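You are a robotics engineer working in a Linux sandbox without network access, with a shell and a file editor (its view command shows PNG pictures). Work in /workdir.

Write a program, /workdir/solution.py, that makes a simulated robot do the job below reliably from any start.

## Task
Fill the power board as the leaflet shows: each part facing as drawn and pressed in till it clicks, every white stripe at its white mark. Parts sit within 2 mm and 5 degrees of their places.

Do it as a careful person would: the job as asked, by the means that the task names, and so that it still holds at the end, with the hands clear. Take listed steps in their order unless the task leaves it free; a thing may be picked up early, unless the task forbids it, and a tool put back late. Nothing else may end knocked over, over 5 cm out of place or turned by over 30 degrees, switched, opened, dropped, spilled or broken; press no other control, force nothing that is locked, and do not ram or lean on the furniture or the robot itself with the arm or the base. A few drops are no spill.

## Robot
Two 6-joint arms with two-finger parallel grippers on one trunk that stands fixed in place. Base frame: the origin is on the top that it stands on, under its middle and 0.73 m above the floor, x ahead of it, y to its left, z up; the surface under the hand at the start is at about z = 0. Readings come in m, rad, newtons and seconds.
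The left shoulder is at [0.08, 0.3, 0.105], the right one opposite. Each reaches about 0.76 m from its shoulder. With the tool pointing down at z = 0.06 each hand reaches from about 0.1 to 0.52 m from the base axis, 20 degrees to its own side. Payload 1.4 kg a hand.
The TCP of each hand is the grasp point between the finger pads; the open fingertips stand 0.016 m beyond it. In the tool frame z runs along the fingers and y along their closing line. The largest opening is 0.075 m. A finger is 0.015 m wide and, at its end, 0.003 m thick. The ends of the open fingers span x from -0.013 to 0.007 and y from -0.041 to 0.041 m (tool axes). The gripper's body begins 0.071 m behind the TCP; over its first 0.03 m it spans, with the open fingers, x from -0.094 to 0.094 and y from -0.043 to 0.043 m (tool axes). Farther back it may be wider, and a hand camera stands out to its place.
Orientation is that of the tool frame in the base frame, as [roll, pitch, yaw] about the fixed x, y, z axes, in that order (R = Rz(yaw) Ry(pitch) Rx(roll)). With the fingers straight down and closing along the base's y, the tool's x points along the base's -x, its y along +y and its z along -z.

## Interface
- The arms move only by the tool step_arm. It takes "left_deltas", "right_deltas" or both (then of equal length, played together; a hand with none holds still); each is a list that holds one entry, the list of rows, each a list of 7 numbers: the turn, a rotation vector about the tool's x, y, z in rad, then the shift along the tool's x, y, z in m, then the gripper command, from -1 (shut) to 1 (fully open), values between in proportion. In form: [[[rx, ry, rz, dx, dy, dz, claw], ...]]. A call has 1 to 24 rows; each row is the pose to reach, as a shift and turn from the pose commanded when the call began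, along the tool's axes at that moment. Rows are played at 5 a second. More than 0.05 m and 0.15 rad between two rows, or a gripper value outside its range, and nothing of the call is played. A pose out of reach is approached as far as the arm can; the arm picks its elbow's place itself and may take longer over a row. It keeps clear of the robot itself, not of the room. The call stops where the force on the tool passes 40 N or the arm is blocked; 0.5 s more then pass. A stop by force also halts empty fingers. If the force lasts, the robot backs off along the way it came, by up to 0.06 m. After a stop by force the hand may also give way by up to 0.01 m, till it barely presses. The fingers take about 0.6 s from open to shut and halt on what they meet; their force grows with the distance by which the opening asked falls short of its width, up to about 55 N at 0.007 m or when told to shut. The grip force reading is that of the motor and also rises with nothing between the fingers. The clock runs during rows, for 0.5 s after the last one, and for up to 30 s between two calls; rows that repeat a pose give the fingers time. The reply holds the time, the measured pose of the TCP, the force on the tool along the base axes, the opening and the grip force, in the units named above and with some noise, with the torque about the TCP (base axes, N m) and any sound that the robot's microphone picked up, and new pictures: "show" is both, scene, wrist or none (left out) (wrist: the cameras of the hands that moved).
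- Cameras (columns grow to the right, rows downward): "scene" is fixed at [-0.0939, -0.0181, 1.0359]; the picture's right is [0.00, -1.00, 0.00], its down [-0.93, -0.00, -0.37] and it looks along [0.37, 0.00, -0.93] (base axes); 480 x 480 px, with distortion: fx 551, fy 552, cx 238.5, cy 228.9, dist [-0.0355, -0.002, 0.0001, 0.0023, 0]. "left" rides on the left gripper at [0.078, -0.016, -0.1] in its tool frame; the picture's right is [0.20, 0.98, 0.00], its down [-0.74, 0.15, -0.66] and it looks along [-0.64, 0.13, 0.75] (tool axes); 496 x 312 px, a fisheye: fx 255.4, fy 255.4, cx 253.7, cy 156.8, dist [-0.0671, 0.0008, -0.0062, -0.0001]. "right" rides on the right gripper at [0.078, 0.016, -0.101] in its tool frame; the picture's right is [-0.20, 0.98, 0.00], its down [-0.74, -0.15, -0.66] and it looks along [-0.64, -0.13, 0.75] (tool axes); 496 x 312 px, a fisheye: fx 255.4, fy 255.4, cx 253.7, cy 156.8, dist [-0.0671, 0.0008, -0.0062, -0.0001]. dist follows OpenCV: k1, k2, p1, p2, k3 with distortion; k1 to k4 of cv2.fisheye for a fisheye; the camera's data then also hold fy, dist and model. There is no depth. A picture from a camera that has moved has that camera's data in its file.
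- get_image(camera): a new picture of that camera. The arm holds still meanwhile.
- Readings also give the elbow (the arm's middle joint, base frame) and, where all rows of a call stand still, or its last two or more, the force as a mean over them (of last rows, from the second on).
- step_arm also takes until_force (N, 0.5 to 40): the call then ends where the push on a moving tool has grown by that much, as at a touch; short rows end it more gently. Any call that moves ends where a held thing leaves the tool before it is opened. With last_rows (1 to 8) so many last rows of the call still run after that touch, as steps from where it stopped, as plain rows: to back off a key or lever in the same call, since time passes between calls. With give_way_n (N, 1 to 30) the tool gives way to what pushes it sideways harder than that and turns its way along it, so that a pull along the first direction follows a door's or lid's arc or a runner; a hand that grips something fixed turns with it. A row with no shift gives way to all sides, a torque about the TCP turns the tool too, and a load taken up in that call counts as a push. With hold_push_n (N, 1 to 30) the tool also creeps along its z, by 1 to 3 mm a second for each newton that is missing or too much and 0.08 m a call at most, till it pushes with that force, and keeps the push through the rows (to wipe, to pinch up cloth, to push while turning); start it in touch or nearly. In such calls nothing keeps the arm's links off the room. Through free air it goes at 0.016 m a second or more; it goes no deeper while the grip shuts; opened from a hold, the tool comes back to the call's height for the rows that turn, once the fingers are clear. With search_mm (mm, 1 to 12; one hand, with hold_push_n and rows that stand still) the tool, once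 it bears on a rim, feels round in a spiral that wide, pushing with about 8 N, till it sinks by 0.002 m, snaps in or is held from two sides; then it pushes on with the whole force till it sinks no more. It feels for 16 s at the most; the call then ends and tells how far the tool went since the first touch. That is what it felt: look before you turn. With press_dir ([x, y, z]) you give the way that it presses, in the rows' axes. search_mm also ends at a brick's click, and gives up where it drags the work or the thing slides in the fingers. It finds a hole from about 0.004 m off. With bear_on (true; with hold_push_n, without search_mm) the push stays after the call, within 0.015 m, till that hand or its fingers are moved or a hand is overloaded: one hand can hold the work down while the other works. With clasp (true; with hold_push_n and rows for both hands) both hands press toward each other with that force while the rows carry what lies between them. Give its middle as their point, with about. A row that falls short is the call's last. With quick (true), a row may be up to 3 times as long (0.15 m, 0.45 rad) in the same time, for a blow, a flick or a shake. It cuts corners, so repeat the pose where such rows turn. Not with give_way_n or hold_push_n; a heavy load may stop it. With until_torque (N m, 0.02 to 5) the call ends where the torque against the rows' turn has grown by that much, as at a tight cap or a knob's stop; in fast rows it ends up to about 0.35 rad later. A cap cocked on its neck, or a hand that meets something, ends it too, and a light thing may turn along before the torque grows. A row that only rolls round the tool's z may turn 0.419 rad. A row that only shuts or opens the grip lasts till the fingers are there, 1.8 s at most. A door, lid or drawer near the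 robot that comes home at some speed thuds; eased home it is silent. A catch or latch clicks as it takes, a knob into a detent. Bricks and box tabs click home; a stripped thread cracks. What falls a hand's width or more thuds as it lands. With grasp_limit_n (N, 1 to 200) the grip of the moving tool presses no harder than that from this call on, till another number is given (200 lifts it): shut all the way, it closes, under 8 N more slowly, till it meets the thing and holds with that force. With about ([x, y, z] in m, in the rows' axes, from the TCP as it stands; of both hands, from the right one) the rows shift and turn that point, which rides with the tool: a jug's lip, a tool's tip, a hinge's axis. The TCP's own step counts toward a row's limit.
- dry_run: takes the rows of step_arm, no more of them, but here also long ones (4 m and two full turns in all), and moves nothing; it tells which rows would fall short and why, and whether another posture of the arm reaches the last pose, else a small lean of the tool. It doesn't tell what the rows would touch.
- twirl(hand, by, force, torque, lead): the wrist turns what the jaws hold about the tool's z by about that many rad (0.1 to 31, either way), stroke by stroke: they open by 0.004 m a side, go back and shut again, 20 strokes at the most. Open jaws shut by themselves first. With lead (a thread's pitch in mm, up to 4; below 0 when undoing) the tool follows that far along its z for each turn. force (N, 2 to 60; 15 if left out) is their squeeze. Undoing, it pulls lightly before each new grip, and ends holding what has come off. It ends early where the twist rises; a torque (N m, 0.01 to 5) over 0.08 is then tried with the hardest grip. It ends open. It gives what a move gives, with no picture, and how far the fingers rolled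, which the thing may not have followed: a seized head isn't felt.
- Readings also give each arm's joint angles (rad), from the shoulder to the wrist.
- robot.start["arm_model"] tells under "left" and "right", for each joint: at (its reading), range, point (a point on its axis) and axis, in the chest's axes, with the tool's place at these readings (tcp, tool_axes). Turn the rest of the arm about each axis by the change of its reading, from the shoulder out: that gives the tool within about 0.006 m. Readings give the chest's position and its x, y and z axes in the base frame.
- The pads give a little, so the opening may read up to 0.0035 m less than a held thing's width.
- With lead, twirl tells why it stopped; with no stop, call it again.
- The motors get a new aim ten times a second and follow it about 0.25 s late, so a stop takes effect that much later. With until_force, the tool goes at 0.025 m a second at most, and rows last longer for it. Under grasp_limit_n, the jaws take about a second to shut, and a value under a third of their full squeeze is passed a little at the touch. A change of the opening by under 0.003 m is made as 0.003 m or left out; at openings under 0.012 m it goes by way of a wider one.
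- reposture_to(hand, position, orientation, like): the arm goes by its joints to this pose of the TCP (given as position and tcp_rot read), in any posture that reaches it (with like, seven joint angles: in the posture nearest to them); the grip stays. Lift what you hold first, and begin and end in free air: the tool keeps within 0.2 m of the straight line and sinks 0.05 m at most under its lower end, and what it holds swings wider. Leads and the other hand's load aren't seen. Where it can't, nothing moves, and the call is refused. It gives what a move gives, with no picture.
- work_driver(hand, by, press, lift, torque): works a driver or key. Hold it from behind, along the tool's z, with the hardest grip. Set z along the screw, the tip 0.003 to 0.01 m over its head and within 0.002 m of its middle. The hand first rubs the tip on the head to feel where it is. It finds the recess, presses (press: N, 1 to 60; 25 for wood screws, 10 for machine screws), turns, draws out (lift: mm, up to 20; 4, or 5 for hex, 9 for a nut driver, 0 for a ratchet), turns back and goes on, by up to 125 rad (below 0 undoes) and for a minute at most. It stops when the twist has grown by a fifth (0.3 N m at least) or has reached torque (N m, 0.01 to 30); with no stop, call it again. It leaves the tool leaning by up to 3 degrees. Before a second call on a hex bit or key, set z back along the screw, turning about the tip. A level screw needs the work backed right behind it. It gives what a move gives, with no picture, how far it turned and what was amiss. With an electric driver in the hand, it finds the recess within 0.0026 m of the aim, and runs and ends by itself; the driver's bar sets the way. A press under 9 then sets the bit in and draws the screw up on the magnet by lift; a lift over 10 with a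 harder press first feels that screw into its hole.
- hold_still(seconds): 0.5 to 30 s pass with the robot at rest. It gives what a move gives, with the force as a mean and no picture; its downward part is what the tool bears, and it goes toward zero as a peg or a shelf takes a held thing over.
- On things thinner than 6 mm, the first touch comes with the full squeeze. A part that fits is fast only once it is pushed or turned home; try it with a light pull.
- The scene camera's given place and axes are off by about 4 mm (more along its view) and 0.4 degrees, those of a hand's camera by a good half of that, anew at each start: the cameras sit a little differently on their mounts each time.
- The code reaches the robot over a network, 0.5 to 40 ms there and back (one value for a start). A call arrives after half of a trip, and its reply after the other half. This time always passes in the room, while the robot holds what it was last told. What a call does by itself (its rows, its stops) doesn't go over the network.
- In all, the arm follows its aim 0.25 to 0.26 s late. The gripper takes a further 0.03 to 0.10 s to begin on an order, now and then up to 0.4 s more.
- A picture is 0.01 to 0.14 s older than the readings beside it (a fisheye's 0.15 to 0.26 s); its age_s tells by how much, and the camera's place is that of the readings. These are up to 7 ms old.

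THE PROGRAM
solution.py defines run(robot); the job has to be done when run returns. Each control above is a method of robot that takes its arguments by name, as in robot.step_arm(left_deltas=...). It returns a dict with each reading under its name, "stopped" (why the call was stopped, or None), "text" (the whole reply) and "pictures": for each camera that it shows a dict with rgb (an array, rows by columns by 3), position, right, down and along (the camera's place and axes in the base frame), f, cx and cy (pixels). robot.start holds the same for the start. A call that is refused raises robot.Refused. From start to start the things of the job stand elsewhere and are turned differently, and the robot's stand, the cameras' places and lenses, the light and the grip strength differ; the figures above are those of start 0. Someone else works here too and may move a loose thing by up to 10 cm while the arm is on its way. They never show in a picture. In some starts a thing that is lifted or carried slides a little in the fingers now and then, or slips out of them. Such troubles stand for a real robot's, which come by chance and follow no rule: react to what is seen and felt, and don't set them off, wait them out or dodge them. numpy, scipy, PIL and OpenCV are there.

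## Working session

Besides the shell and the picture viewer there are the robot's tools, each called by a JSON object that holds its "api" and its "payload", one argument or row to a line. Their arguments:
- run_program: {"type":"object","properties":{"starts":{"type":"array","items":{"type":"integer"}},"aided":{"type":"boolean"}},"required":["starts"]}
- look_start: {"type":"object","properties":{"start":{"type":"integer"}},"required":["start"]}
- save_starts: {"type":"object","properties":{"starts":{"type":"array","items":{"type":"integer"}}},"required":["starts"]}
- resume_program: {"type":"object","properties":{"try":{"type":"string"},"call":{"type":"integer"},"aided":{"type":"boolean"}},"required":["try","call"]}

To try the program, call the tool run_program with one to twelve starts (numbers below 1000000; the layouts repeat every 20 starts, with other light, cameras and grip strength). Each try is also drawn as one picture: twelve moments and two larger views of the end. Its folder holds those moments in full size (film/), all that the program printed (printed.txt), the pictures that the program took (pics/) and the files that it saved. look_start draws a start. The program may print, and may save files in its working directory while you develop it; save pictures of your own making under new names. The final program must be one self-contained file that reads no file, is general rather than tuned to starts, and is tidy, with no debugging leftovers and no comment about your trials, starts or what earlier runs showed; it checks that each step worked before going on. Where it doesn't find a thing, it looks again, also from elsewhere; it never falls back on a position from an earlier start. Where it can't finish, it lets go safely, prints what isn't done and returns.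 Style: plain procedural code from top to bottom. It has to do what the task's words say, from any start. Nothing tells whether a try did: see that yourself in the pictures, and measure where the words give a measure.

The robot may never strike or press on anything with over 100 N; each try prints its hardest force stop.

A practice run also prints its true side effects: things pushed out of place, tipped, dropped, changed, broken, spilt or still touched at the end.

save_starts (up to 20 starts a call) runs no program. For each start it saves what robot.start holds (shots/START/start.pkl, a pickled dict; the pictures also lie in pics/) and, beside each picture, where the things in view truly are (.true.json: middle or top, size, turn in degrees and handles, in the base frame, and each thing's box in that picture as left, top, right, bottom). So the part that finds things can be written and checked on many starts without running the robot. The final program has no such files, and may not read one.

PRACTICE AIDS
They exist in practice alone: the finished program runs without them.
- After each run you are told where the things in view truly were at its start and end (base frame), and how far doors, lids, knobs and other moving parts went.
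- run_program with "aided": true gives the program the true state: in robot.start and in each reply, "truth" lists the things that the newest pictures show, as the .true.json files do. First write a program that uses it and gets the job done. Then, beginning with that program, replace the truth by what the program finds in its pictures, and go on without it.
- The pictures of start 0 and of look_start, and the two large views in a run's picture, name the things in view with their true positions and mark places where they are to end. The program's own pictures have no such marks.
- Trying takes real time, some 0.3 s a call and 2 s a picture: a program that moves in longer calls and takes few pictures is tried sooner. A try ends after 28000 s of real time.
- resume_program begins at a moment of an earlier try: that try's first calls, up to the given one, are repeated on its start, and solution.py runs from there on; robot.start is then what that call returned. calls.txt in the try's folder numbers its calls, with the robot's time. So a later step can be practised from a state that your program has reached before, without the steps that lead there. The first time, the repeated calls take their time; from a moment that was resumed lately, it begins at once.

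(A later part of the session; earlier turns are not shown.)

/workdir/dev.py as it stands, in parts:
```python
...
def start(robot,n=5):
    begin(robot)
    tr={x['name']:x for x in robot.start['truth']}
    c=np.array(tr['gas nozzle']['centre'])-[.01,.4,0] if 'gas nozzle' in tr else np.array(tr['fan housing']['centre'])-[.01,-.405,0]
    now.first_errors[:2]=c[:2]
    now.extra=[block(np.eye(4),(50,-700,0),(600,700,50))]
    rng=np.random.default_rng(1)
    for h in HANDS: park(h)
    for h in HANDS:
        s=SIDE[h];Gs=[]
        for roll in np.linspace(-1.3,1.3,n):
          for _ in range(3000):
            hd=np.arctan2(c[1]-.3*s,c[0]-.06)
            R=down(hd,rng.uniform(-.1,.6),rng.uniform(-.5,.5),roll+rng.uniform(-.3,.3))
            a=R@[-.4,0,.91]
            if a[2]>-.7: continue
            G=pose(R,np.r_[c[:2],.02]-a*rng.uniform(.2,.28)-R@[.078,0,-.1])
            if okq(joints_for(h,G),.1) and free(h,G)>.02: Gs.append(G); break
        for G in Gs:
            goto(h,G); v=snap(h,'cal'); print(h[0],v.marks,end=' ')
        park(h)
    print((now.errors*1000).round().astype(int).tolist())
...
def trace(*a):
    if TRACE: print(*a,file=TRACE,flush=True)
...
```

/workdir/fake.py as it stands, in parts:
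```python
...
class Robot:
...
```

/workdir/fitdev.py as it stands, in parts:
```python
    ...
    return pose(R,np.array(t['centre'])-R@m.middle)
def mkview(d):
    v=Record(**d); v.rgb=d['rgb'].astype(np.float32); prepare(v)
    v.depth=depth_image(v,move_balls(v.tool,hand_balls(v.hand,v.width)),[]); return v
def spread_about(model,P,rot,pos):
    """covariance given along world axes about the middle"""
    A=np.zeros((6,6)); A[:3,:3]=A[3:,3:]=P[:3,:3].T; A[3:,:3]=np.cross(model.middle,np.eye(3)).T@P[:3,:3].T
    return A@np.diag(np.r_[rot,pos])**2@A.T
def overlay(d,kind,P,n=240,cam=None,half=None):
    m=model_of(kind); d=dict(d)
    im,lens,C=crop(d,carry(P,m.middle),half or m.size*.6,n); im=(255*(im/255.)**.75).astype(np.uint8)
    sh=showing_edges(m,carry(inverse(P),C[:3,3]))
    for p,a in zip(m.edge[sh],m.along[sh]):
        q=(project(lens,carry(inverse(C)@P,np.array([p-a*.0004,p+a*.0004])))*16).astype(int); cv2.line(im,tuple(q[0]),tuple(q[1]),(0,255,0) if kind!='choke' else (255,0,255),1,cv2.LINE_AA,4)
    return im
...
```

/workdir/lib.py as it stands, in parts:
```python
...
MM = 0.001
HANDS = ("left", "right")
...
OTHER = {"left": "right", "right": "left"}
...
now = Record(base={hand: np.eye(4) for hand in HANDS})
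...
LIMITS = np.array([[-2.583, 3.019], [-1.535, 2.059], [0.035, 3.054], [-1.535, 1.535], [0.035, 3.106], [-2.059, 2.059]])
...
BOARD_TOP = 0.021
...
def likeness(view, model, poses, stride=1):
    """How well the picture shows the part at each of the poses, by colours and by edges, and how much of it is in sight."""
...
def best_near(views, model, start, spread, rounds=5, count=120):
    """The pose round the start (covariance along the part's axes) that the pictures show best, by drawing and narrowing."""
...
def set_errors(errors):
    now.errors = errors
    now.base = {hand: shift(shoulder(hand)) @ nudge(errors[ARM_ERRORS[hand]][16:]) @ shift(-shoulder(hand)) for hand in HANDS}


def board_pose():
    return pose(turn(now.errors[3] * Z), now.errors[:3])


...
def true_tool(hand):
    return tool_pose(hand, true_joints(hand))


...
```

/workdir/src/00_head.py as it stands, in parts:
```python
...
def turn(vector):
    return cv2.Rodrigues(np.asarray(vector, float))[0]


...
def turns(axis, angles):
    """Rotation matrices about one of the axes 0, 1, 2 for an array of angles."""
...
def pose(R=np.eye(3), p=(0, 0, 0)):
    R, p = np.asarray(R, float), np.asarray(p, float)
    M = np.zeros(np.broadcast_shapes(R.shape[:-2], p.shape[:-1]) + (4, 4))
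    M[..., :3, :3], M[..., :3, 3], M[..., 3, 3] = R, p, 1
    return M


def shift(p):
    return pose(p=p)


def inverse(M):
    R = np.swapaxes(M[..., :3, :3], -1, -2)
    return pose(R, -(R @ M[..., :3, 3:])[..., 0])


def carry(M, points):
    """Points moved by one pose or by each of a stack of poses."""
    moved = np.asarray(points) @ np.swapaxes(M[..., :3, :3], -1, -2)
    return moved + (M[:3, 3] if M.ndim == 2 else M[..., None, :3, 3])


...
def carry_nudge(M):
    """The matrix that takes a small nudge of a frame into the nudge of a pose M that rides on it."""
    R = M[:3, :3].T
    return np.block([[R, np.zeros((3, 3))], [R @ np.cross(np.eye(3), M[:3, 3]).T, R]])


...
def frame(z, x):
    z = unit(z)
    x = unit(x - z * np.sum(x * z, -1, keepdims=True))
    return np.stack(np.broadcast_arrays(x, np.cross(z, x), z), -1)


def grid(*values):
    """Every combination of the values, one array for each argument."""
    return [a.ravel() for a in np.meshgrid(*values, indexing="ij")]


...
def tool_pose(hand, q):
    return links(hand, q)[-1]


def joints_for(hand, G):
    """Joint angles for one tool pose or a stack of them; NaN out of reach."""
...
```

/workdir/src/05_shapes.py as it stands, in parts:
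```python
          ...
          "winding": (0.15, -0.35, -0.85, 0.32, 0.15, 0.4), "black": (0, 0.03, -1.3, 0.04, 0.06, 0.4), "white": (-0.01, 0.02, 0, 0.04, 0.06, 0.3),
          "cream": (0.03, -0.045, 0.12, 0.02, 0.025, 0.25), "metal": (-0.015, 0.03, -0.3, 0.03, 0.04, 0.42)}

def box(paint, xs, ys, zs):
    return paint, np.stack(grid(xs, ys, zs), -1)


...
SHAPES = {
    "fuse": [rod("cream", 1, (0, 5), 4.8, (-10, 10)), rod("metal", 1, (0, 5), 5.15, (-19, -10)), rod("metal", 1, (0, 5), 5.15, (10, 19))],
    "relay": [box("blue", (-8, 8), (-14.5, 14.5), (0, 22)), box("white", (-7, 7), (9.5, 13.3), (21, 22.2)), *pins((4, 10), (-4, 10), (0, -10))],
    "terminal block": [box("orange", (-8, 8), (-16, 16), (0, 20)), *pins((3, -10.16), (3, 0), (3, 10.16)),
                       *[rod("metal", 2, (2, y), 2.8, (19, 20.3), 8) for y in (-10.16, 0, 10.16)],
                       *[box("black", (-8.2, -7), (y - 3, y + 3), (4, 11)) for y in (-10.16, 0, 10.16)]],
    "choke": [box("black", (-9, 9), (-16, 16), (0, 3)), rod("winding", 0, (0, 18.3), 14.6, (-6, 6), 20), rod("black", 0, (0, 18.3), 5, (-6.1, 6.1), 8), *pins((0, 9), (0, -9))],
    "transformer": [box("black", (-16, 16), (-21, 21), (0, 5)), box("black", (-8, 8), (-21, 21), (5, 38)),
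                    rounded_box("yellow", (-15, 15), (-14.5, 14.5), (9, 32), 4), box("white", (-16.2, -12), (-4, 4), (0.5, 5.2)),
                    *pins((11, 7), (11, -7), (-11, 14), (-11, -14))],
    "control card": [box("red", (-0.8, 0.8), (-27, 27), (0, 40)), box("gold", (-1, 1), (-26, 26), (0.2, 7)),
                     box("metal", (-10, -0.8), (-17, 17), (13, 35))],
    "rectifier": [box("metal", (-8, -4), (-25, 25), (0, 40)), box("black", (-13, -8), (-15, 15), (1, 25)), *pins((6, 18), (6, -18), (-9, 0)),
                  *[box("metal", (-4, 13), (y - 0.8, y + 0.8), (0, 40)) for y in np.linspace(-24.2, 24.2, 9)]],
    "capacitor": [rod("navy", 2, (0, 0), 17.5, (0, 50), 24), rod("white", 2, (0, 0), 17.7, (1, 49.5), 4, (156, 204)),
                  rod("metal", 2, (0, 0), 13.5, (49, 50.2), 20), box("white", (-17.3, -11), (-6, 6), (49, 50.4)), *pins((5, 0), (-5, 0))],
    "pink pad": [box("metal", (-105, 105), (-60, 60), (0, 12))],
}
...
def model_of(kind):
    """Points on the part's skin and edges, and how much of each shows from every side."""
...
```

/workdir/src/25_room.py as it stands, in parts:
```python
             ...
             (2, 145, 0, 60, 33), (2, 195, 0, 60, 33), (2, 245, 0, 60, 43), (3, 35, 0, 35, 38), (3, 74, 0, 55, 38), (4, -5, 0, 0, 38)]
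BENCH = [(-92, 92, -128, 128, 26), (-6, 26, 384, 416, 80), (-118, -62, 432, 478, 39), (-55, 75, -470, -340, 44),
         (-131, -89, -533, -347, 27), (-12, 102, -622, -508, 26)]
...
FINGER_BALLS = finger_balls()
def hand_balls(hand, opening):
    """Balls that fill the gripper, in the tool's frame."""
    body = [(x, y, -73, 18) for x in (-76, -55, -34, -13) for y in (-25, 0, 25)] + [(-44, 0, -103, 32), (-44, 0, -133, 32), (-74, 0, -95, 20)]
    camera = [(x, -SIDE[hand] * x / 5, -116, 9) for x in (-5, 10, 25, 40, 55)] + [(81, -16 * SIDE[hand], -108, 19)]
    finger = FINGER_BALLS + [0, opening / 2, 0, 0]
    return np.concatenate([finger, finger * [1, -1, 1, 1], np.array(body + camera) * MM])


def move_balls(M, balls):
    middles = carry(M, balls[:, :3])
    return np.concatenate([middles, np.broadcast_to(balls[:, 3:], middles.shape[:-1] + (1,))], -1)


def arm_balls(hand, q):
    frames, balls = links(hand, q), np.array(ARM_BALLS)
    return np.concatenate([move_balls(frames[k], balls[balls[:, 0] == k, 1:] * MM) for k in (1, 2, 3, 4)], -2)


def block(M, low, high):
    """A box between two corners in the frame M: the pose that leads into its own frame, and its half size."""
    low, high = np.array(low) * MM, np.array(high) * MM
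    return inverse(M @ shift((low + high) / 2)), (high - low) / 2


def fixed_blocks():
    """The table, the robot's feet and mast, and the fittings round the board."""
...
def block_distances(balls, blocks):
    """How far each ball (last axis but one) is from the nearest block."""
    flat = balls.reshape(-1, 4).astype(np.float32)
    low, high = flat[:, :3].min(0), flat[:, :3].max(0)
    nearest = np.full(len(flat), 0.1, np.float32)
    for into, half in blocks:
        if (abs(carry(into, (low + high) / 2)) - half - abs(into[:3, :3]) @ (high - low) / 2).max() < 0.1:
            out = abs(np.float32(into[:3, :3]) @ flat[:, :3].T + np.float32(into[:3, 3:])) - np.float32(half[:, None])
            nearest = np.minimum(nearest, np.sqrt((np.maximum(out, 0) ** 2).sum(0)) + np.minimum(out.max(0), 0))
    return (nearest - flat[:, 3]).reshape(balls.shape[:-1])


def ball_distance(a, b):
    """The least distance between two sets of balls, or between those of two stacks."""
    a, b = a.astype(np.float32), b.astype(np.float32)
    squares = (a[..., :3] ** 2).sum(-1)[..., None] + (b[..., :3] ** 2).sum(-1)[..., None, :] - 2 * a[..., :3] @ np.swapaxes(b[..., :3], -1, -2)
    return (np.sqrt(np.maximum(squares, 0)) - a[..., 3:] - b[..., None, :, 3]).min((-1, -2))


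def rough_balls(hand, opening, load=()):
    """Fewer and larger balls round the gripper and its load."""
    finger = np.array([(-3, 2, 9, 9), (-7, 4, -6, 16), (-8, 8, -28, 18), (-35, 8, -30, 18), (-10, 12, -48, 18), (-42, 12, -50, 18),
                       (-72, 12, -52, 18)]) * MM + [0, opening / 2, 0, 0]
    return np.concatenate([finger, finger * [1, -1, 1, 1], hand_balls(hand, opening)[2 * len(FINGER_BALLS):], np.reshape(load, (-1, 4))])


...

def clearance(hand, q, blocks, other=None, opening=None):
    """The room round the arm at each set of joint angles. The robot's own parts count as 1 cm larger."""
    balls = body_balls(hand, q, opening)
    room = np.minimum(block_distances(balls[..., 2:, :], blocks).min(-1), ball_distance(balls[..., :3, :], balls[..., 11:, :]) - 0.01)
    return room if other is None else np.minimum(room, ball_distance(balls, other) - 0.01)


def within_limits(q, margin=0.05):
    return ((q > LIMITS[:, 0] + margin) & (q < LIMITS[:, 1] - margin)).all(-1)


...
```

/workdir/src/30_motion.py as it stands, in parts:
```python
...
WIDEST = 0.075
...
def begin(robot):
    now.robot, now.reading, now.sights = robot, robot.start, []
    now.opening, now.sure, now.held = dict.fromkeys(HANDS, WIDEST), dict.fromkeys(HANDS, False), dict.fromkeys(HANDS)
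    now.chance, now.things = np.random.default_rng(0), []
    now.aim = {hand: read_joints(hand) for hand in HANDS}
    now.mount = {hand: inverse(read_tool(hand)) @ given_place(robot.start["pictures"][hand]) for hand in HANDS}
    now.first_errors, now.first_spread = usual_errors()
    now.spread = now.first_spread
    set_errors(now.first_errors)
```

```bash
cd /workdir; rm src/28_tmp.py; cat > src/40_things.py <<'E'


# ---------------------------------------------------------------- what is known of the things on the bench

# The parts in the leaflet's order, with the place (mm, board frame) of the middle of each one's underside.
PLACES = [("fuse", (-34, -13, 2)), ("fuse", (-61, -13, 2)), ("relay", (-53, 87, 0)), ("relay", (-53, 44, 0)),
          ("terminal block", (-55, -78, 0)), ("choke", (-2, 8, 0)), ("transformer", (-4, 75, 0)), ("control card", (-7, -67, 2)),
          ("rectifier", (49, -72, 0)), ("capacitor", (49, 83, 0)), ("capacitor", (49, 38, 0)), ("capacitor", (49, -7, 0))]
SOCKETS = [((x - 8, y - 4, 0), (x + 8, y + 4, 14)) for x in (-34, -61) for y in (-28, 2)] + [((-11, -98, 0), (-3, -36, 10))]


def place_pose(place):
    return board_pose() @ shift(np.array(PLACES[place][1]) * MM)


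def pose_of(thing):
    """A thing's pose in the base frame. thing.pose is given in the frame of the hand that holds it, else of the board."""
    return (true_tool(thing.hand) if thing.hand else board_pose()) @ thing.pose


def middle_of(thing):
    return carry(pose_of(thing), thing.model.middle)


def load_balls(hand):
    thing = now.held[hand]
    if thing is None:
        return []
    half = (thing.model.high - thing.model.low) / 2
    radius = min(half.min() + 0.002, 0.012)
    spots = np.stack(grid(*[np.linspace(-1, 1, int(h / radius + 0.8)) * max(h - 0.7 * radius, 0) for h in half]), -1)
    return move_balls(thing.pose, np.c_[thing.model.middle + spots, np.full(len(spots), radius)])


def thing_blocks(thing, P):
    """Boxes round a thing at the pose P."""
    main = [points for _, points in SHAPES[thing.kind] if np.ptp(points, axis=0).min() > 1.5 or np.ptp(points, axis=0).max() > 30]
    return [block(P, points.min(0), points.max(0)) for points in (main if len(main) <= 3 else [np.concatenate(main)])]


def all_blocks(but=None):
    blocks = fixed_blocks() + [block(board_pose(), *corners) for corners in SOCKETS] + now.unseen
    return blocks + [b for thing in now.things if thing is not but and not thing.hand for b in thing_blocks(thing, pose_of(thing))]


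def spread_about(model, P, angles, shifts):
    """The covariance along a part's axes of doubts that are given along the base's axes, about the part's middle."""
    A = carry_nudge(shift(-carry(P, model.middle)) @ P)
    return A @ np.diag(np.r_[np.broadcast_to(angles, 3), np.broadcast_to(shifts, 3)] ** 2) @ A.T


def resting_turns(kind):
    """The ways in which a part can lie, the usual one first."""
    if kind == "fuse":
        return np.eye(3)[None]
    if kind == "capacitor":
        return np.concatenate([turns(0, np.pi / 2) @ turns(2, np.arange(12) * np.pi / 6), turns(0, np.array([0, np.pi]))])
    tips = {"transformer": (-139, 139, -92, 92), "choke": (-95, 95)}.get(kind, (-90, 90))
    return np.concatenate([turns(1, np.radians([*tips, 0, 180])), turns(0, np.radians([90, -90]))])


def resting_poses(kind, rests, headings, spots):
    """A part's poses for every rest, heading and spot (a point under its middle)."""
    model = model_of(kind)
    r, h, s = grid(np.arange(len(rests)), headings, np.arange(len(spots)))
    body = model.corners[model.corners[:, 2] >= 0] - model.middle
    R = turns(2, h) @ rests[r]
    return pose(R, spots[s] - R @ model.middle - (rests[:, 2] @ body.T).min(1)[r, None] * Z)


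def joint_likeness(views, model, poses, stride=1):
    """The mean likeness over the pictures that have the part in sight."""
    scores, shares = np.array([likeness(view, model, poses, stride) for view in views]).swapaxes(0, 1)
    return scores.sum(0) / np.maximum(shares.mean(1).sum(), 0.8)


def locate(views, kind, spot, reach, rests):
    """The likeness and the pose of a part that lies near the spot."""
    model = model_of(kind)
    steps = np.arange(-reach, reach + 0.001, max(0.14 * model.size, 0.005) if kind != "fuse" else 0.004)
    spots = spot + np.stack(grid(steps, steps, [0]), -1)
    poses = resting_poses(kind, rests, np.arange(12 if kind == "fuse" else 24) * np.pi / 12, spots)
    scores = np.concatenate([joint_likeness(views, model, some, 4) for some in np.array_split(poses, len(poses) // 1500 + 1)])
    found = []
    for _ in range(5):
        P = poses[scores.argmax()]
        scores[np.einsum("nij,ij->n", poses[:, :3, :3], P[:3, :3]) > 2.7] -= 0.3
        P = best_near(views, model, P, spread_about(model, P, (0.08, 0.08, 0.12), (0.003, 0.003, 0.003)), 4, 80)
        found.append((joint_likeness(views, model, P[None])[0], P))
    return max(found, key=lambda pair: pair[0])
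E
cat > src/50_grasps.py <<'E'


# ---------------------------------------------------------------- choosing grasps

# Where a part can be gripped: the closing axis, the part's width along it, and the middle and half size of the faces (mm).
GRIPS = {
    "fuse": [(0, 9.8, (0, 0, 5), (0, 10, 0)), (1, 38, (0, 0, 5), (3.5, 0, 3.5))],
    "relay": [(0, 16, (0, 0, 11), (0, 14.5, 11)), (1, 29, (0, 0, 11), (8, 0, 11))],
    "terminal block": [(0, 16, (0, 0, 10), (0, 16, 10)), (1, 32, (0, 0, 10), (8, 0, 10))],
    "choke": [(0, 12, (0, 0, 19), (0, 11, 12)), (1, 32, (0, 0, 1.5), (9, 0, 1.5))],
    "transformer": [(0, 30, (0, 0, 20.5), (0, 11, 8)), (1, 42, (0, 0, 19), (8, 0, 19))],
    "control card": [(0, 10.8, (-4.6, 0, 24), (0, 17, 11)), (1, 54, (0, 0, 20), (0, 0, 20))],
    "rectifier": [(0, 21, (2.5, 0, 33), (0, 25, 7)), (1, 50, (2.5, 0, 20), (10.5, 0, 20))],
    "capacitor": [(1, 35, (0, 0, 25), (0, 0, 24))],
}
PAD = np.array([-3, 0, 8]) * MM


def depth_in_pad(points):
    """How far inside the outline of a finger's pad points of the tool's frame lie."""
    x, z = points[..., 0], points[..., 2]
    return np.minimum.reduce([0.016 - z, 0.006 - x, 0.87 * (x + 0.011) - 0.45 * (z - 0.016), z + 0.016, x + 0.02])


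def hold_of(faces, T):
    """How firmly pads hold the faces with the tool at T (part's frame): the spread of the points that they surely cover."""
    points = inverse(T)[:, None, :3] @ np.concatenate([faces, np.ones(faces.shape[:-1] + (1,))], -1)[..., None]
    points = points[..., 0][..., [0, 1, 2]]
    weight = np.clip(depth_in_pad(points) / 0.004, 0, 1)
    total = weight.sum(1) + 1e-9
    middle = (weight[..., None] * points).sum(1) / total[:, None]
    spread = np.sqrt((weight * ((points - middle[:, None])[..., [0, 2]] ** 2).sum(-1)).sum(1) / total)
    return spread * np.minimum(np.sort(weight, 1)[:, -2], 1)


def pick_from(options, keep):
    return Record(**{key: value[keep] for key, value in vars(options).items()})


def joined(sets):
    return Record(**{key: np.concatenate([vars(options)[key] for options in sets]) for key in vars(sets[0])})


def gripper_balls(hand, G, openings):
    """The gripper's balls for a stack of tool poses and openings."""
    shut, wide = hand_balls(hand, 0), hand_balls(hand, 1)
    balls = shut + np.asarray(openings)[:, None, None] * (wide - shut)
    return np.concatenate([balls[..., :3] @ np.swapaxes(G[:, :3, :3], 1, 2) + G[:, None, :3, 3], balls[..., 3:]], -1)


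@cache
def grasps_of(kind):
    """Tool poses T in the part's frame at which it can be held, with the width, the faces and the firmness of each."""
    model, sets = model_of(kind), []
    for axis, width, middle, half in GRIPS[kind]:
        middle, half, closing = np.array(middle) * MM, np.array(half) * MM, np.eye(3)[axis]
        counts = np.where(half > 0, 7 if (half > 0).sum() == 2 else 49, 1)
        faces = middle + np.stack(grid(*[np.linspace(-h, h, n) for h, n in zip(half, counts)]), -1)
        spots = middle + np.stack(grid(*[np.linspace(-1, 1, 2 * int(h / 0.0055 + 0.5) + 1) * max(h - 0.002, 0) for h in half]), -1)
        tilt, flip, spot = grid(np.arange(36) * np.pi / 18, (1, -1), np.arange(len(spots)))
        z = turns(axis, tilt) @ -Z
        R = frame(z, np.cross(flip[:, None] * closing, z))
        T = pose(R, spots[spot] - R @ PAD)
        hold = hold_of(faces, T)
        balls = gripper_balls("left", T, np.full(len(T), width * MM + 0.003))
        keep = (hold > 0.002) & (block_distances(balls, thing_blocks(model, np.eye(4))).min(1) > 0)
        for spin in pose(turns(2, np.arange(12 if kind == "capacitor" else 1) * np.pi / 12)):
            sets.append(Record(T=spin @ T[keep], width=np.full(keep.sum(), width * MM), hold=hold[keep],
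                               faces=np.broadcast_to(np.float32(carry(spin, faces)), (keep.sum(), 49, 3))))
    return joined(sets)


def likenesses(kind):
    """Poses, in a part's frame, in which it looks and works the same."""
    about = shift([0, 0, 0.005]) @ pose(turns(1, np.radians([0, -10, 10, -20, 20]))) @ shift([0, 0, -0.005]) if kind == "fuse" else np.eye(4)[None]
    return np.concatenate([about, about @ pose(turns(2, np.pi))]) if kind in ("fuse", "choke") else about


def posture_cost(q):
    """Grows as the joints near their limits or the elbow straightens."""
    room = np.minimum(q - LIMITS[:, 0], LIMITS[:, 1] - q) - [0, 0, 0.25, 0, 0, 0]
    return (np.clip(1 - room / 0.25, 0, 3) ** 2).sum(-1)


def reachable(hand, G, back):
    """Which tool poses the arm can take, and also that far back along the tool and that far up."""
    return np.all([within_limits(joints_for(hand, M)) for M in (G, G @ shift(-back * Z), shift(back * Z) @ G)], 0)


def arm_has_room(hand, q, blocks):
    """Whether the arm itself is clear of the blocks, and the hand of the arm."""
    arm, tool = arm_balls(hand, q), move_balls(tool_pose(hand, q), rough_balls(hand, 0.05))
    return (block_distances(arm[:, 2:], blocks).min(1) > 0.012) & (self_room(hand, arm, tool) > 0.004)


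def weak_cost(hold):
    return np.clip(1 - hold / 0.0045, 0, 1) ** 2 * 8


def fittings(hand, thing, place, grasps):
    """Those of the grasps with which the hand can press the part into its place, the best first."""
    sets, blocks = [], all_blocks(but=thing)
    for same in likenesses(thing.kind):
        G = place_pose(place) @ same @ grasps.T
        options = pick_from(Record(**vars(grasps), G=G), G[:, 2, 2] < -np.cos(0.56))
        sets.append(pick_from(options, reachable(hand, options.G, 0.03)))
    options = joined(sets)
    if len(options.G) == 0:
        return options
    q = joints_for(hand, options.G)
    room = block_distances(gripper_balls(hand, options.G, options.width + 0.005), blocks).min(1)
    under = carry(inverse(options.T), np.array([[0, 0, thing.model.high[2] / 2]]))[:, 0] - PAD
    lever = np.linalg.norm((options.G[:, :2, :3] @ under[..., None])[..., 0], axis=1)
    options.cost = (np.arccos(-options.G[:, 2, 2].clip(-1, 1)) / 0.35) ** 2 + posture_cost(q) + weak_cost(options.hold) \
        + (lever / 0.005) ** 2 + 4 * np.clip(1 - room / 0.004, 0, 2) ** 2
    options = pick_from(options, (room > (-0.003 if thing.kind == "fuse" else 0.0005)) & arm_has_room(hand, q, blocks))
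    return pick_from(options, np.argsort(options.cost))


def pickings(hand, thing, P):
    """The grasps with which the hand can take up the part from the pose P, the best first."""
    grasps, blocks = grasps_of(thing.kind), all_blocks(but=thing)
    G = P @ grasps.T
    grasps = pick_from(grasps, (G[:, 2, 2] < -np.cos(0.62)) & (abs(G[:, 2, 1]) < (0.14 if thing.kind == "capacitor" else 0.5)))
    k, lean = grid(np.arange(len(grasps.T)), np.radians([0, -6, 6, -12, 12, -18, 18]))
    options = pick_from(grasps, k)
    options.lean, options.G = lean, P @ options.T @ shift(PAD) @ pose(turns(0, lean)) @ shift(-PAD)
    options = pick_from(options, reachable(hand, options.G, 0.03))
    if len(options.G) == 0:
        return options
    options.opening = np.minimum(options.width + 0.014, WIDEST)
    for _ in range(2):
        room = block_distances(gripper_balls(hand, options.G, options.opening)[:, :2 * len(FINGER_BALLS)], blocks).min(1)
        back = shift(-np.clip(0.0015 - room, 0, 0.01)[:, None] * Z)
        options.G, options.T = options.G @ back, options.T @ back
    options.hold = hold_of(options.faces, options.T @ shift(-abs(np.sin(options.lean) * options.width / 2)[:, None] * Z))
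    options = pick_from(options, options.hold > 0.0012)
    if len(options.G) == 0:
        return options
    q = joints_for(hand, options.G)
    sweep = [gripper_balls(hand, options.G @ shift(-back * Z), opening) for back, opening in ((0, options.width), (0, options.opening), (0.015, options.opening))]
    room = block_distances(np.concatenate(sweep, 1), blocks).min(1)
    lever = np.linalg.norm((carry(options.G, PAD[None])[:, 0] - carry(P, thing.model.middle))[:, :2], axis=1)
    options.cost = (np.arccos(-options.G[:, 2, 2].clip(-1, 1)) / 0.6) ** 2 + (options.lean * options.width / 0.004) ** 2 + posture_cost(q) \
        + weak_cost(options.hold) + (lever / 0.015) ** 2
    options = pick_from(options, (room > 0.0005) & within_limits(q) & arm_has_room(hand, q, blocks))
    return pick_from(options, np.argsort(options.cost))


def varied(options, count):
    """The best of the options that differ from one another."""
    left, kept = np.arange(len(options.T)), []
    while len(left) and len(kept) < count:
        kept.append(left[0])
        D = inverse(options.T[left[0]]) @ options.T[left] @ shift(PAD)
        left = left[(np.trace(D[:, :3, :3], axis1=1, axis2=2) < 2.93) | (np.linalg.norm(D[:, :3, 3] - PAD, axis=1) > 0.003)]
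    return pick_from(options, np.array(kept, int))


def room_between(giver, gives, takes):
    """The room between the two grippers while one takes the part from the other, for each pair of grasps."""
    a = [gripper_balls(giver, gives.T @ shift(-back * Z), gives.width + wider) for back, wider in ((0, 0), (0, 0.008))]
    b = [gripper_balls(OTHER[giver], takes.T @ shift(-back * Z), takes.width + wider) for back, wider in ((0, 0.012), (0, 0))]
    return np.array([np.minimum(ball_distance(a[0][i], b[0]), ball_distance(a[1][i], b[1])) for i in range(len(gives.T))])


def meeting(giver, thing, give, take, blocks):
    """The cost and the part's pose for handing it over with these two tool poses; None where the arms cannot meet."""
    taker, count = OTHER[giver], 12000
    R = Rotation.random(count, random_state=now.chance).as_matrix()
    R = R[((R @ give[:3, 2])[:, 2] < 0.1) & ((R @ take[:3, 2])[:, 2] < 0.1)]
    P = pose(R, now.chance.uniform([0.17, -0.15, 0.11], [0.4, 0.15, 0.24], (len(R), 3)) - R @ thing.model.middle)
    cost = 15 * P[:, 2, 3] + 5 * abs(P[:, 0, 3] - 0.22)
    for hand, T in ((giver, give), (taker, take), (giver, give @ shift(-0.04 * Z)), (taker, take @ shift(-0.04 * Z))):
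        q = joints_for(hand, P @ T)
        keep = within_limits(q, 0.1)
        P, cost = P[keep], (cost + posture_cost(q) / 2 + 0.2 * abs(q[:, 4] - np.pi / 2))[keep]
    for k in np.argsort(cost)[:40]:
        qa, qb = (joints_for(hand, P[k] @ T @ shift(np.array([0, -0.04])[:, None] * Z)) for hand, T in ((giver, give), (taker, take)))
        if min(clearance(giver, qa, blocks, arm_balls(taker, qb[0])).min(), clearance(taker, qb, blocks, arm_balls(giver, qa[0])).min()) > 0.018:
            return cost[k], P[k]
    return None


def best_pair(giver, thing, gives, takes):
    """The cheapest way of handing the part over from one of the first grasps to one of the second; None where there is none."""
    gives, takes = varied(gives, 30), varied(takes, 50)
    if len(gives.T) == 0 or len(takes.T) == 0:
        return None
    room = room_between(giver, gives, takes)
    cost = np.where(room > 0.002, gives.cost[:, None] + takes.cost + 6 * np.clip(1 - room / 0.008, 0, 1) ** 2, np.inf)
    for _ in range(6):
        i, j = np.unravel_index(cost.argmin(), cost.shape)
        if np.isinf(cost[i, j]):
            break
        met = meeting(giver, thing, gives.T[i], takes.T[j], all_blocks(but=thing))
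        if met:
            return Record(cost=cost[i, j] + met[0], give=pick_from(gives, i), take=pick_from(takes, j), P=met[1], room=room[i, j])
        cost[np.ix_(*[np.einsum("nij,ij->n", o.T[:, :3, :3], o.T[k, :3, :3]) > 2.8 for o, k in ((gives, i), (takes, j))])] = np.inf
    return None
E
python - <<'E'
s=open('src/25_room.py').read()
s=s.replace('''def clearance(hand''','''def self_room(hand, arm, tool):
    """The room between the hand and its own upper arm."""
    return ball_distance(arm[..., :4, :], np.concatenate([arm[..., 10:, :], tool], -2)) - 0.01


def clearance(hand''').replace('ball_distance(balls[..., :3, :], balls[..., 11:, :]) - 0.01)','self_room(hand, balls[..., :12, :], balls[..., 12:, :]))')
s=s.replace("(-92, 92, -128, 128, 26)","(-82, 82, -124, 124, 21.5), (-62, 62, 106, 124, 25), (-62, 62, -124, -106, 25)")
s=s.replace('''    flat = balls.reshape(-1, 4).astype(np.float32)
''','''    flat = np.nan_to_num(balls.reshape(-1, 4).astype(np.float32))
''')
open('src/25_room.py','w').write(s)
s=open('src/30_motion.py').read().replace("now.chance, now.things = np.random.default_rng(0), []","now.chance, now.things, now.unseen = np.random.default_rng(0), [], []")
open('src/30_motion.py','w').write(s)
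s=open('src/05_shapes.py').read().replace('''    "pink pad": [box("metal", (-105, 105), (-60, 60), (0, 12))],''','''    "pink pad": [box("pink", (-105, 105), (-60, 60), (0, 12))],
    "grey pad": [box("slate", (-105, 105), (-60, 60), (0, 12))],''').replace('''0.03, 0.04, 0.42)}''','''0.03, 0.04, 0.42),
          "pink": (0.3, 0.1, -0.2, 0.06, 0.05, 0.25), "slate": (-0.01, 0.08, -0.7, 0.03, 0.04, 0.25)}''')
open('src/05_shapes.py','w').write(s)
s=open('dev.py').read().replace('now.extra=','now.unseen=')
s+='''
KIND={'striped capacitor':'capacitor','board relay':'relay','ring choke':'choke','finned rectifier':'rectifier','board transformer':'transformer','terminal block':'terminal block','cartridge fuse':'fuse','control card':'control card','pink parts pad':'pink pad','grey parts pad':'grey pad'}
def true_pose(t):
    k=KIND[t['name']]; m=model_of(k)
    R=turn(np.radians(t['yaw'])*Z)@turn(np.radians(t['tilt'])*X)@turn((0 if k=='capacitor' else np.pi/2)*Z)
    if k=='fuse': R=turn(np.radians(t['yaw']+90)*Z)
    if 'pad' in k: return pose(R,[*t['centre'][:2],0])
    return pose(R,np.array(t['centre'])-R@m.middle)
def true_board(T):
    tr={x['name']:x for x in T}
    c=np.array(tr['gas nozzle']['centre'])-[.01,.4,0] if 'gas nozzle' in tr else np.array(tr['fan housing']['centre'])-[.01,-.405,0]
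    return shift([c[0],c[1],BOARD_TOP])
def true_things(T):
    B=true_board(T); out=[Record(kind=KIND[t['name']],model=model_of(KIND[t['name']]),pose=inverse(B)@true_pose(t),hand=None,place=None) for t in T if t['name'] in KIND]
    for k,y in (('pink pad',.205),('grey pad',-.205)):
        if not any(t.kind==k for t in out): out.append(Record(kind=k,model=model_of(k),pose=shift([0,y,-BOARD_TOP]),hand=None,place=None))
    return out
'''
open('dev.py','w').write(s)
s=open('fitdev.py').read()
a=s.index('KIND='); b=s.index('def mkview'); s=s[:a]+s[b:]
a=s.index('def spread_about'); b=s.index('def overlay'); s=s[:a]+s[b:]
open('fitdev.py','w').write(s)
E
python build.py; cat > plan1.py <<'E'
from dev import *
import fake,sys
for k in GRIPS:
    t=time.time(); g=grasps_of(k); print(k,len(g.T),(np.percentile(g.hold,[50,100])*1000).round(1),round(time.time()-t,1),end='; ')
print()
for s in map(int,sys.argv[1:]):
    r=fake.Robot(s); begin(r); e=now.errors.copy(); e[:3]=true_board(r.start['truth'])[:3,3]; set_errors(e); now.things=true_things(r.start['truth'])
    out=[]; t0=time.time()
    for place,(kind,_) in enumerate(PLACES):
        th=next((t for t in now.things if t.kind==kind and t.place is None),None)
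        if th is None: continue
        P=pose_of(th); txt=''
        pk={h:pickings(h,th,P) for h in HANDS}; ft={h:fittings(h,th,place,grasps_of(kind)) for h in HANDS}
        for h in HANDS:
            c=lambda o:f'{o.cost[0]:.1f}' if len(o.T) else '-'
            b=best_pair(h,th,pk[h],ft[OTHER[h]]) if kind!='fuse' else None
            txt+=f" {h[0]}:p{c(pk[h])} f{c(ft[h])}"+(f" [{b.cost:.1f} room{b.room*1000:.0f} hold{b.give.hold*1000:.1f},{b.take.hold*1000:.1f} w{b.give.width*1000:.0f},{b.take.width*1000:.0f}]" if b else '')
        print(s,kind[:5],(P[:2,3]*1000).round(),txt)
        th.place=place; th.pose=inverse(board_pose())@place_pose(place)
    print('cpu',time.time()-t0)
E
python plan1.py 0 8
```

```text
fuse 1008 [3.3 5.9] 0.1; relay 3600 [ 7.4 10.2] 0.2; terminal block 3600 [ 7.3 10.2] 0.2; choke 1144 [6.1 9.5] 0.1; transformer 2592 [7.  9.7] 0.5; control card 3168 [ 7.7 10.4] 0.2; rectifier 3240 [ 8.2 10.4] 0.7; capacitor 7776 [5.4 9.4] 0.3; 
0 fuse [206. -41.]  l:p0.2 f4.2 r:p0.2 f4.2
0 fuse [ 135. -192.]  l:p0.6 f4.2 r:p0.3 f4.2
0 relay [467.  77.]  l:p0.1 f0.0 [3.1 room6 hold4.2,5.5 w29,16] r:p0.5 f0.2 [3.1 room8 hold4.9,5.6 w29,16]
0 relay [243. 139.]  l:p0.0 f0.0 [3.3 room5 hold5.2,5.6 w29,16] r:p0.0 f0.0 [3.2 room5 hold5.2,5.6 w29,16]
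0 termi [156. -29.]  l:p0.0 f0.0 [4.3 room5 hold4.1,5.7 w32,16] r:p0.0 f0.0 [3.1 room7 hold5.2,5.5 w32,16]
0 choke [476. -72.]  l:p1.0 f0.0 [3.3 room9 hold3.9,5.9 w32,12] r:p0.7 f0.0 [3.1 room10 hold4.6,6.9 w32,12]
0 trans [ 495. -315.]  l:p- f0.0 r:p0.0 f0.2 [2.8 room8 hold9.5,6.9 w42,30]
0 contr [ 180. -102.]  l:p0.0 f0.2 [2.9 room10 hold5.0,5.8 w54,11] r:p0.0 f0.0 [3.3 room16 hold5.0,5.6 w54,11]
0 recti [ 351. -305.]  l:p- f1.1 r:p0.0 f0.1 [3.9 room8 hold5.7,5.6 w50,50]
0 capac [497. 266.]  l:p0.1 f0.0 [3.7 room7 hold4.8,4.2 w35,35] r:p- f1.0
0 capac [244. 318.]  l:p0.0 f0.0 [4.2 room10 hold5.0,4.2 w35,35] r:p- f0.1
0 capac [371. 320.]  l:p0.0 f0.2 [3.3 room8 hold4.8,4.2 w35,35] r:p- f0.0
cpu 6.68847918510437
8 fuse [246. -53.]  l:p0.2 f4.2 r:p0.6 f4.2
8 fuse [ 506. -301.]  l:p- f4.2 r:p0.3 f4.2
8 relay [492. 191.]  l:p0.0 f0.0 [3.6 room7 hold4.3,5.5 w29,16] r:p- f0.2
8 relay [202. -24.]  l:p0.0 f0.0 [2.6 room7 hold5.0,5.6 w29,16] r:p0.0 f0.0 [2.6 room7 hold5.0,5.6 w29,16]
8 termi [ 135. -238.]  l:p- f0.0 r:p0.8 f0.0 [4.8 room4 hold4.4,5.5 w32,16]
8 choke [468. 268.]  l:p3.8 f0.0 [6.3 room8 hold1.7,6.9 w32,12] r:p- f0.0
8 trans [475.  14.]  l:p0.1 f0.0 [3.1 room9 hold9.4,7.8 w42,30] r:p0.3 f0.2 [3.0 room8 hold9.2,6.9 w42,30]
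8 contr [233.  81.]  l:p- f0.2 r:p- f0.0
8 recti [ 163. -117.]  l:p0.0 f1.1 [3.0 room10 hold8.4,6.1 w50,50] r:p0.0 f0.1 [3.4 room8 hold5.8,5.6 w50,50]
8 capac [147. 134.]  l:p0.0 f0.0 [3.7 room8 hold4.8,4.2 w35,35] r:p0.0 f1.0 [2.3 room9 hold5.0,5.7 w35,35]
8 capac [326. 335.]  l:p0.8 f0.0 [3.9 room9 hold4.3,4.2 w35,35] r:p- f0.1
8 capac [283. 302.]  l:p0.0 f0.2 [3.0 room9 hold5.0,4.1 w35,35] r:p- f0.0
cpu 8.399963617324829
```

```bash
cd /workdir; ls; wc -l src/*.py dev.py
```

```text
__pycache__
an1.py
ba.py
ba2.py
build.py
cal1.pkl
cal1.py
cal2.pkl
cal2.py
cal3.py
cal4.pkl
cam.py
carve.py
crops.py
dev.py
fake.py
fitdev.py
fits.pkl
kin.py
lib.py
mosaic.png
obs.pkl
obs.py
ortho.py
pics
plan1.py
runs
shots
show.py
solution.py
src
start0
t1.py
t2.py
t3.py
t4.py
t5.py
t6.py
t7.py
truth.py
v
  213 src/00_head.py
  113 src/05_shapes.py
  172 src/10_board.py
  101 src/15_sight.py
  109 src/20_calib.py
  149 src/25_room.py
  114 src/30_motion.py
   90 src/40_things.py
  200 src/50_grasps.py
   76 dev.py
 1337 total
```

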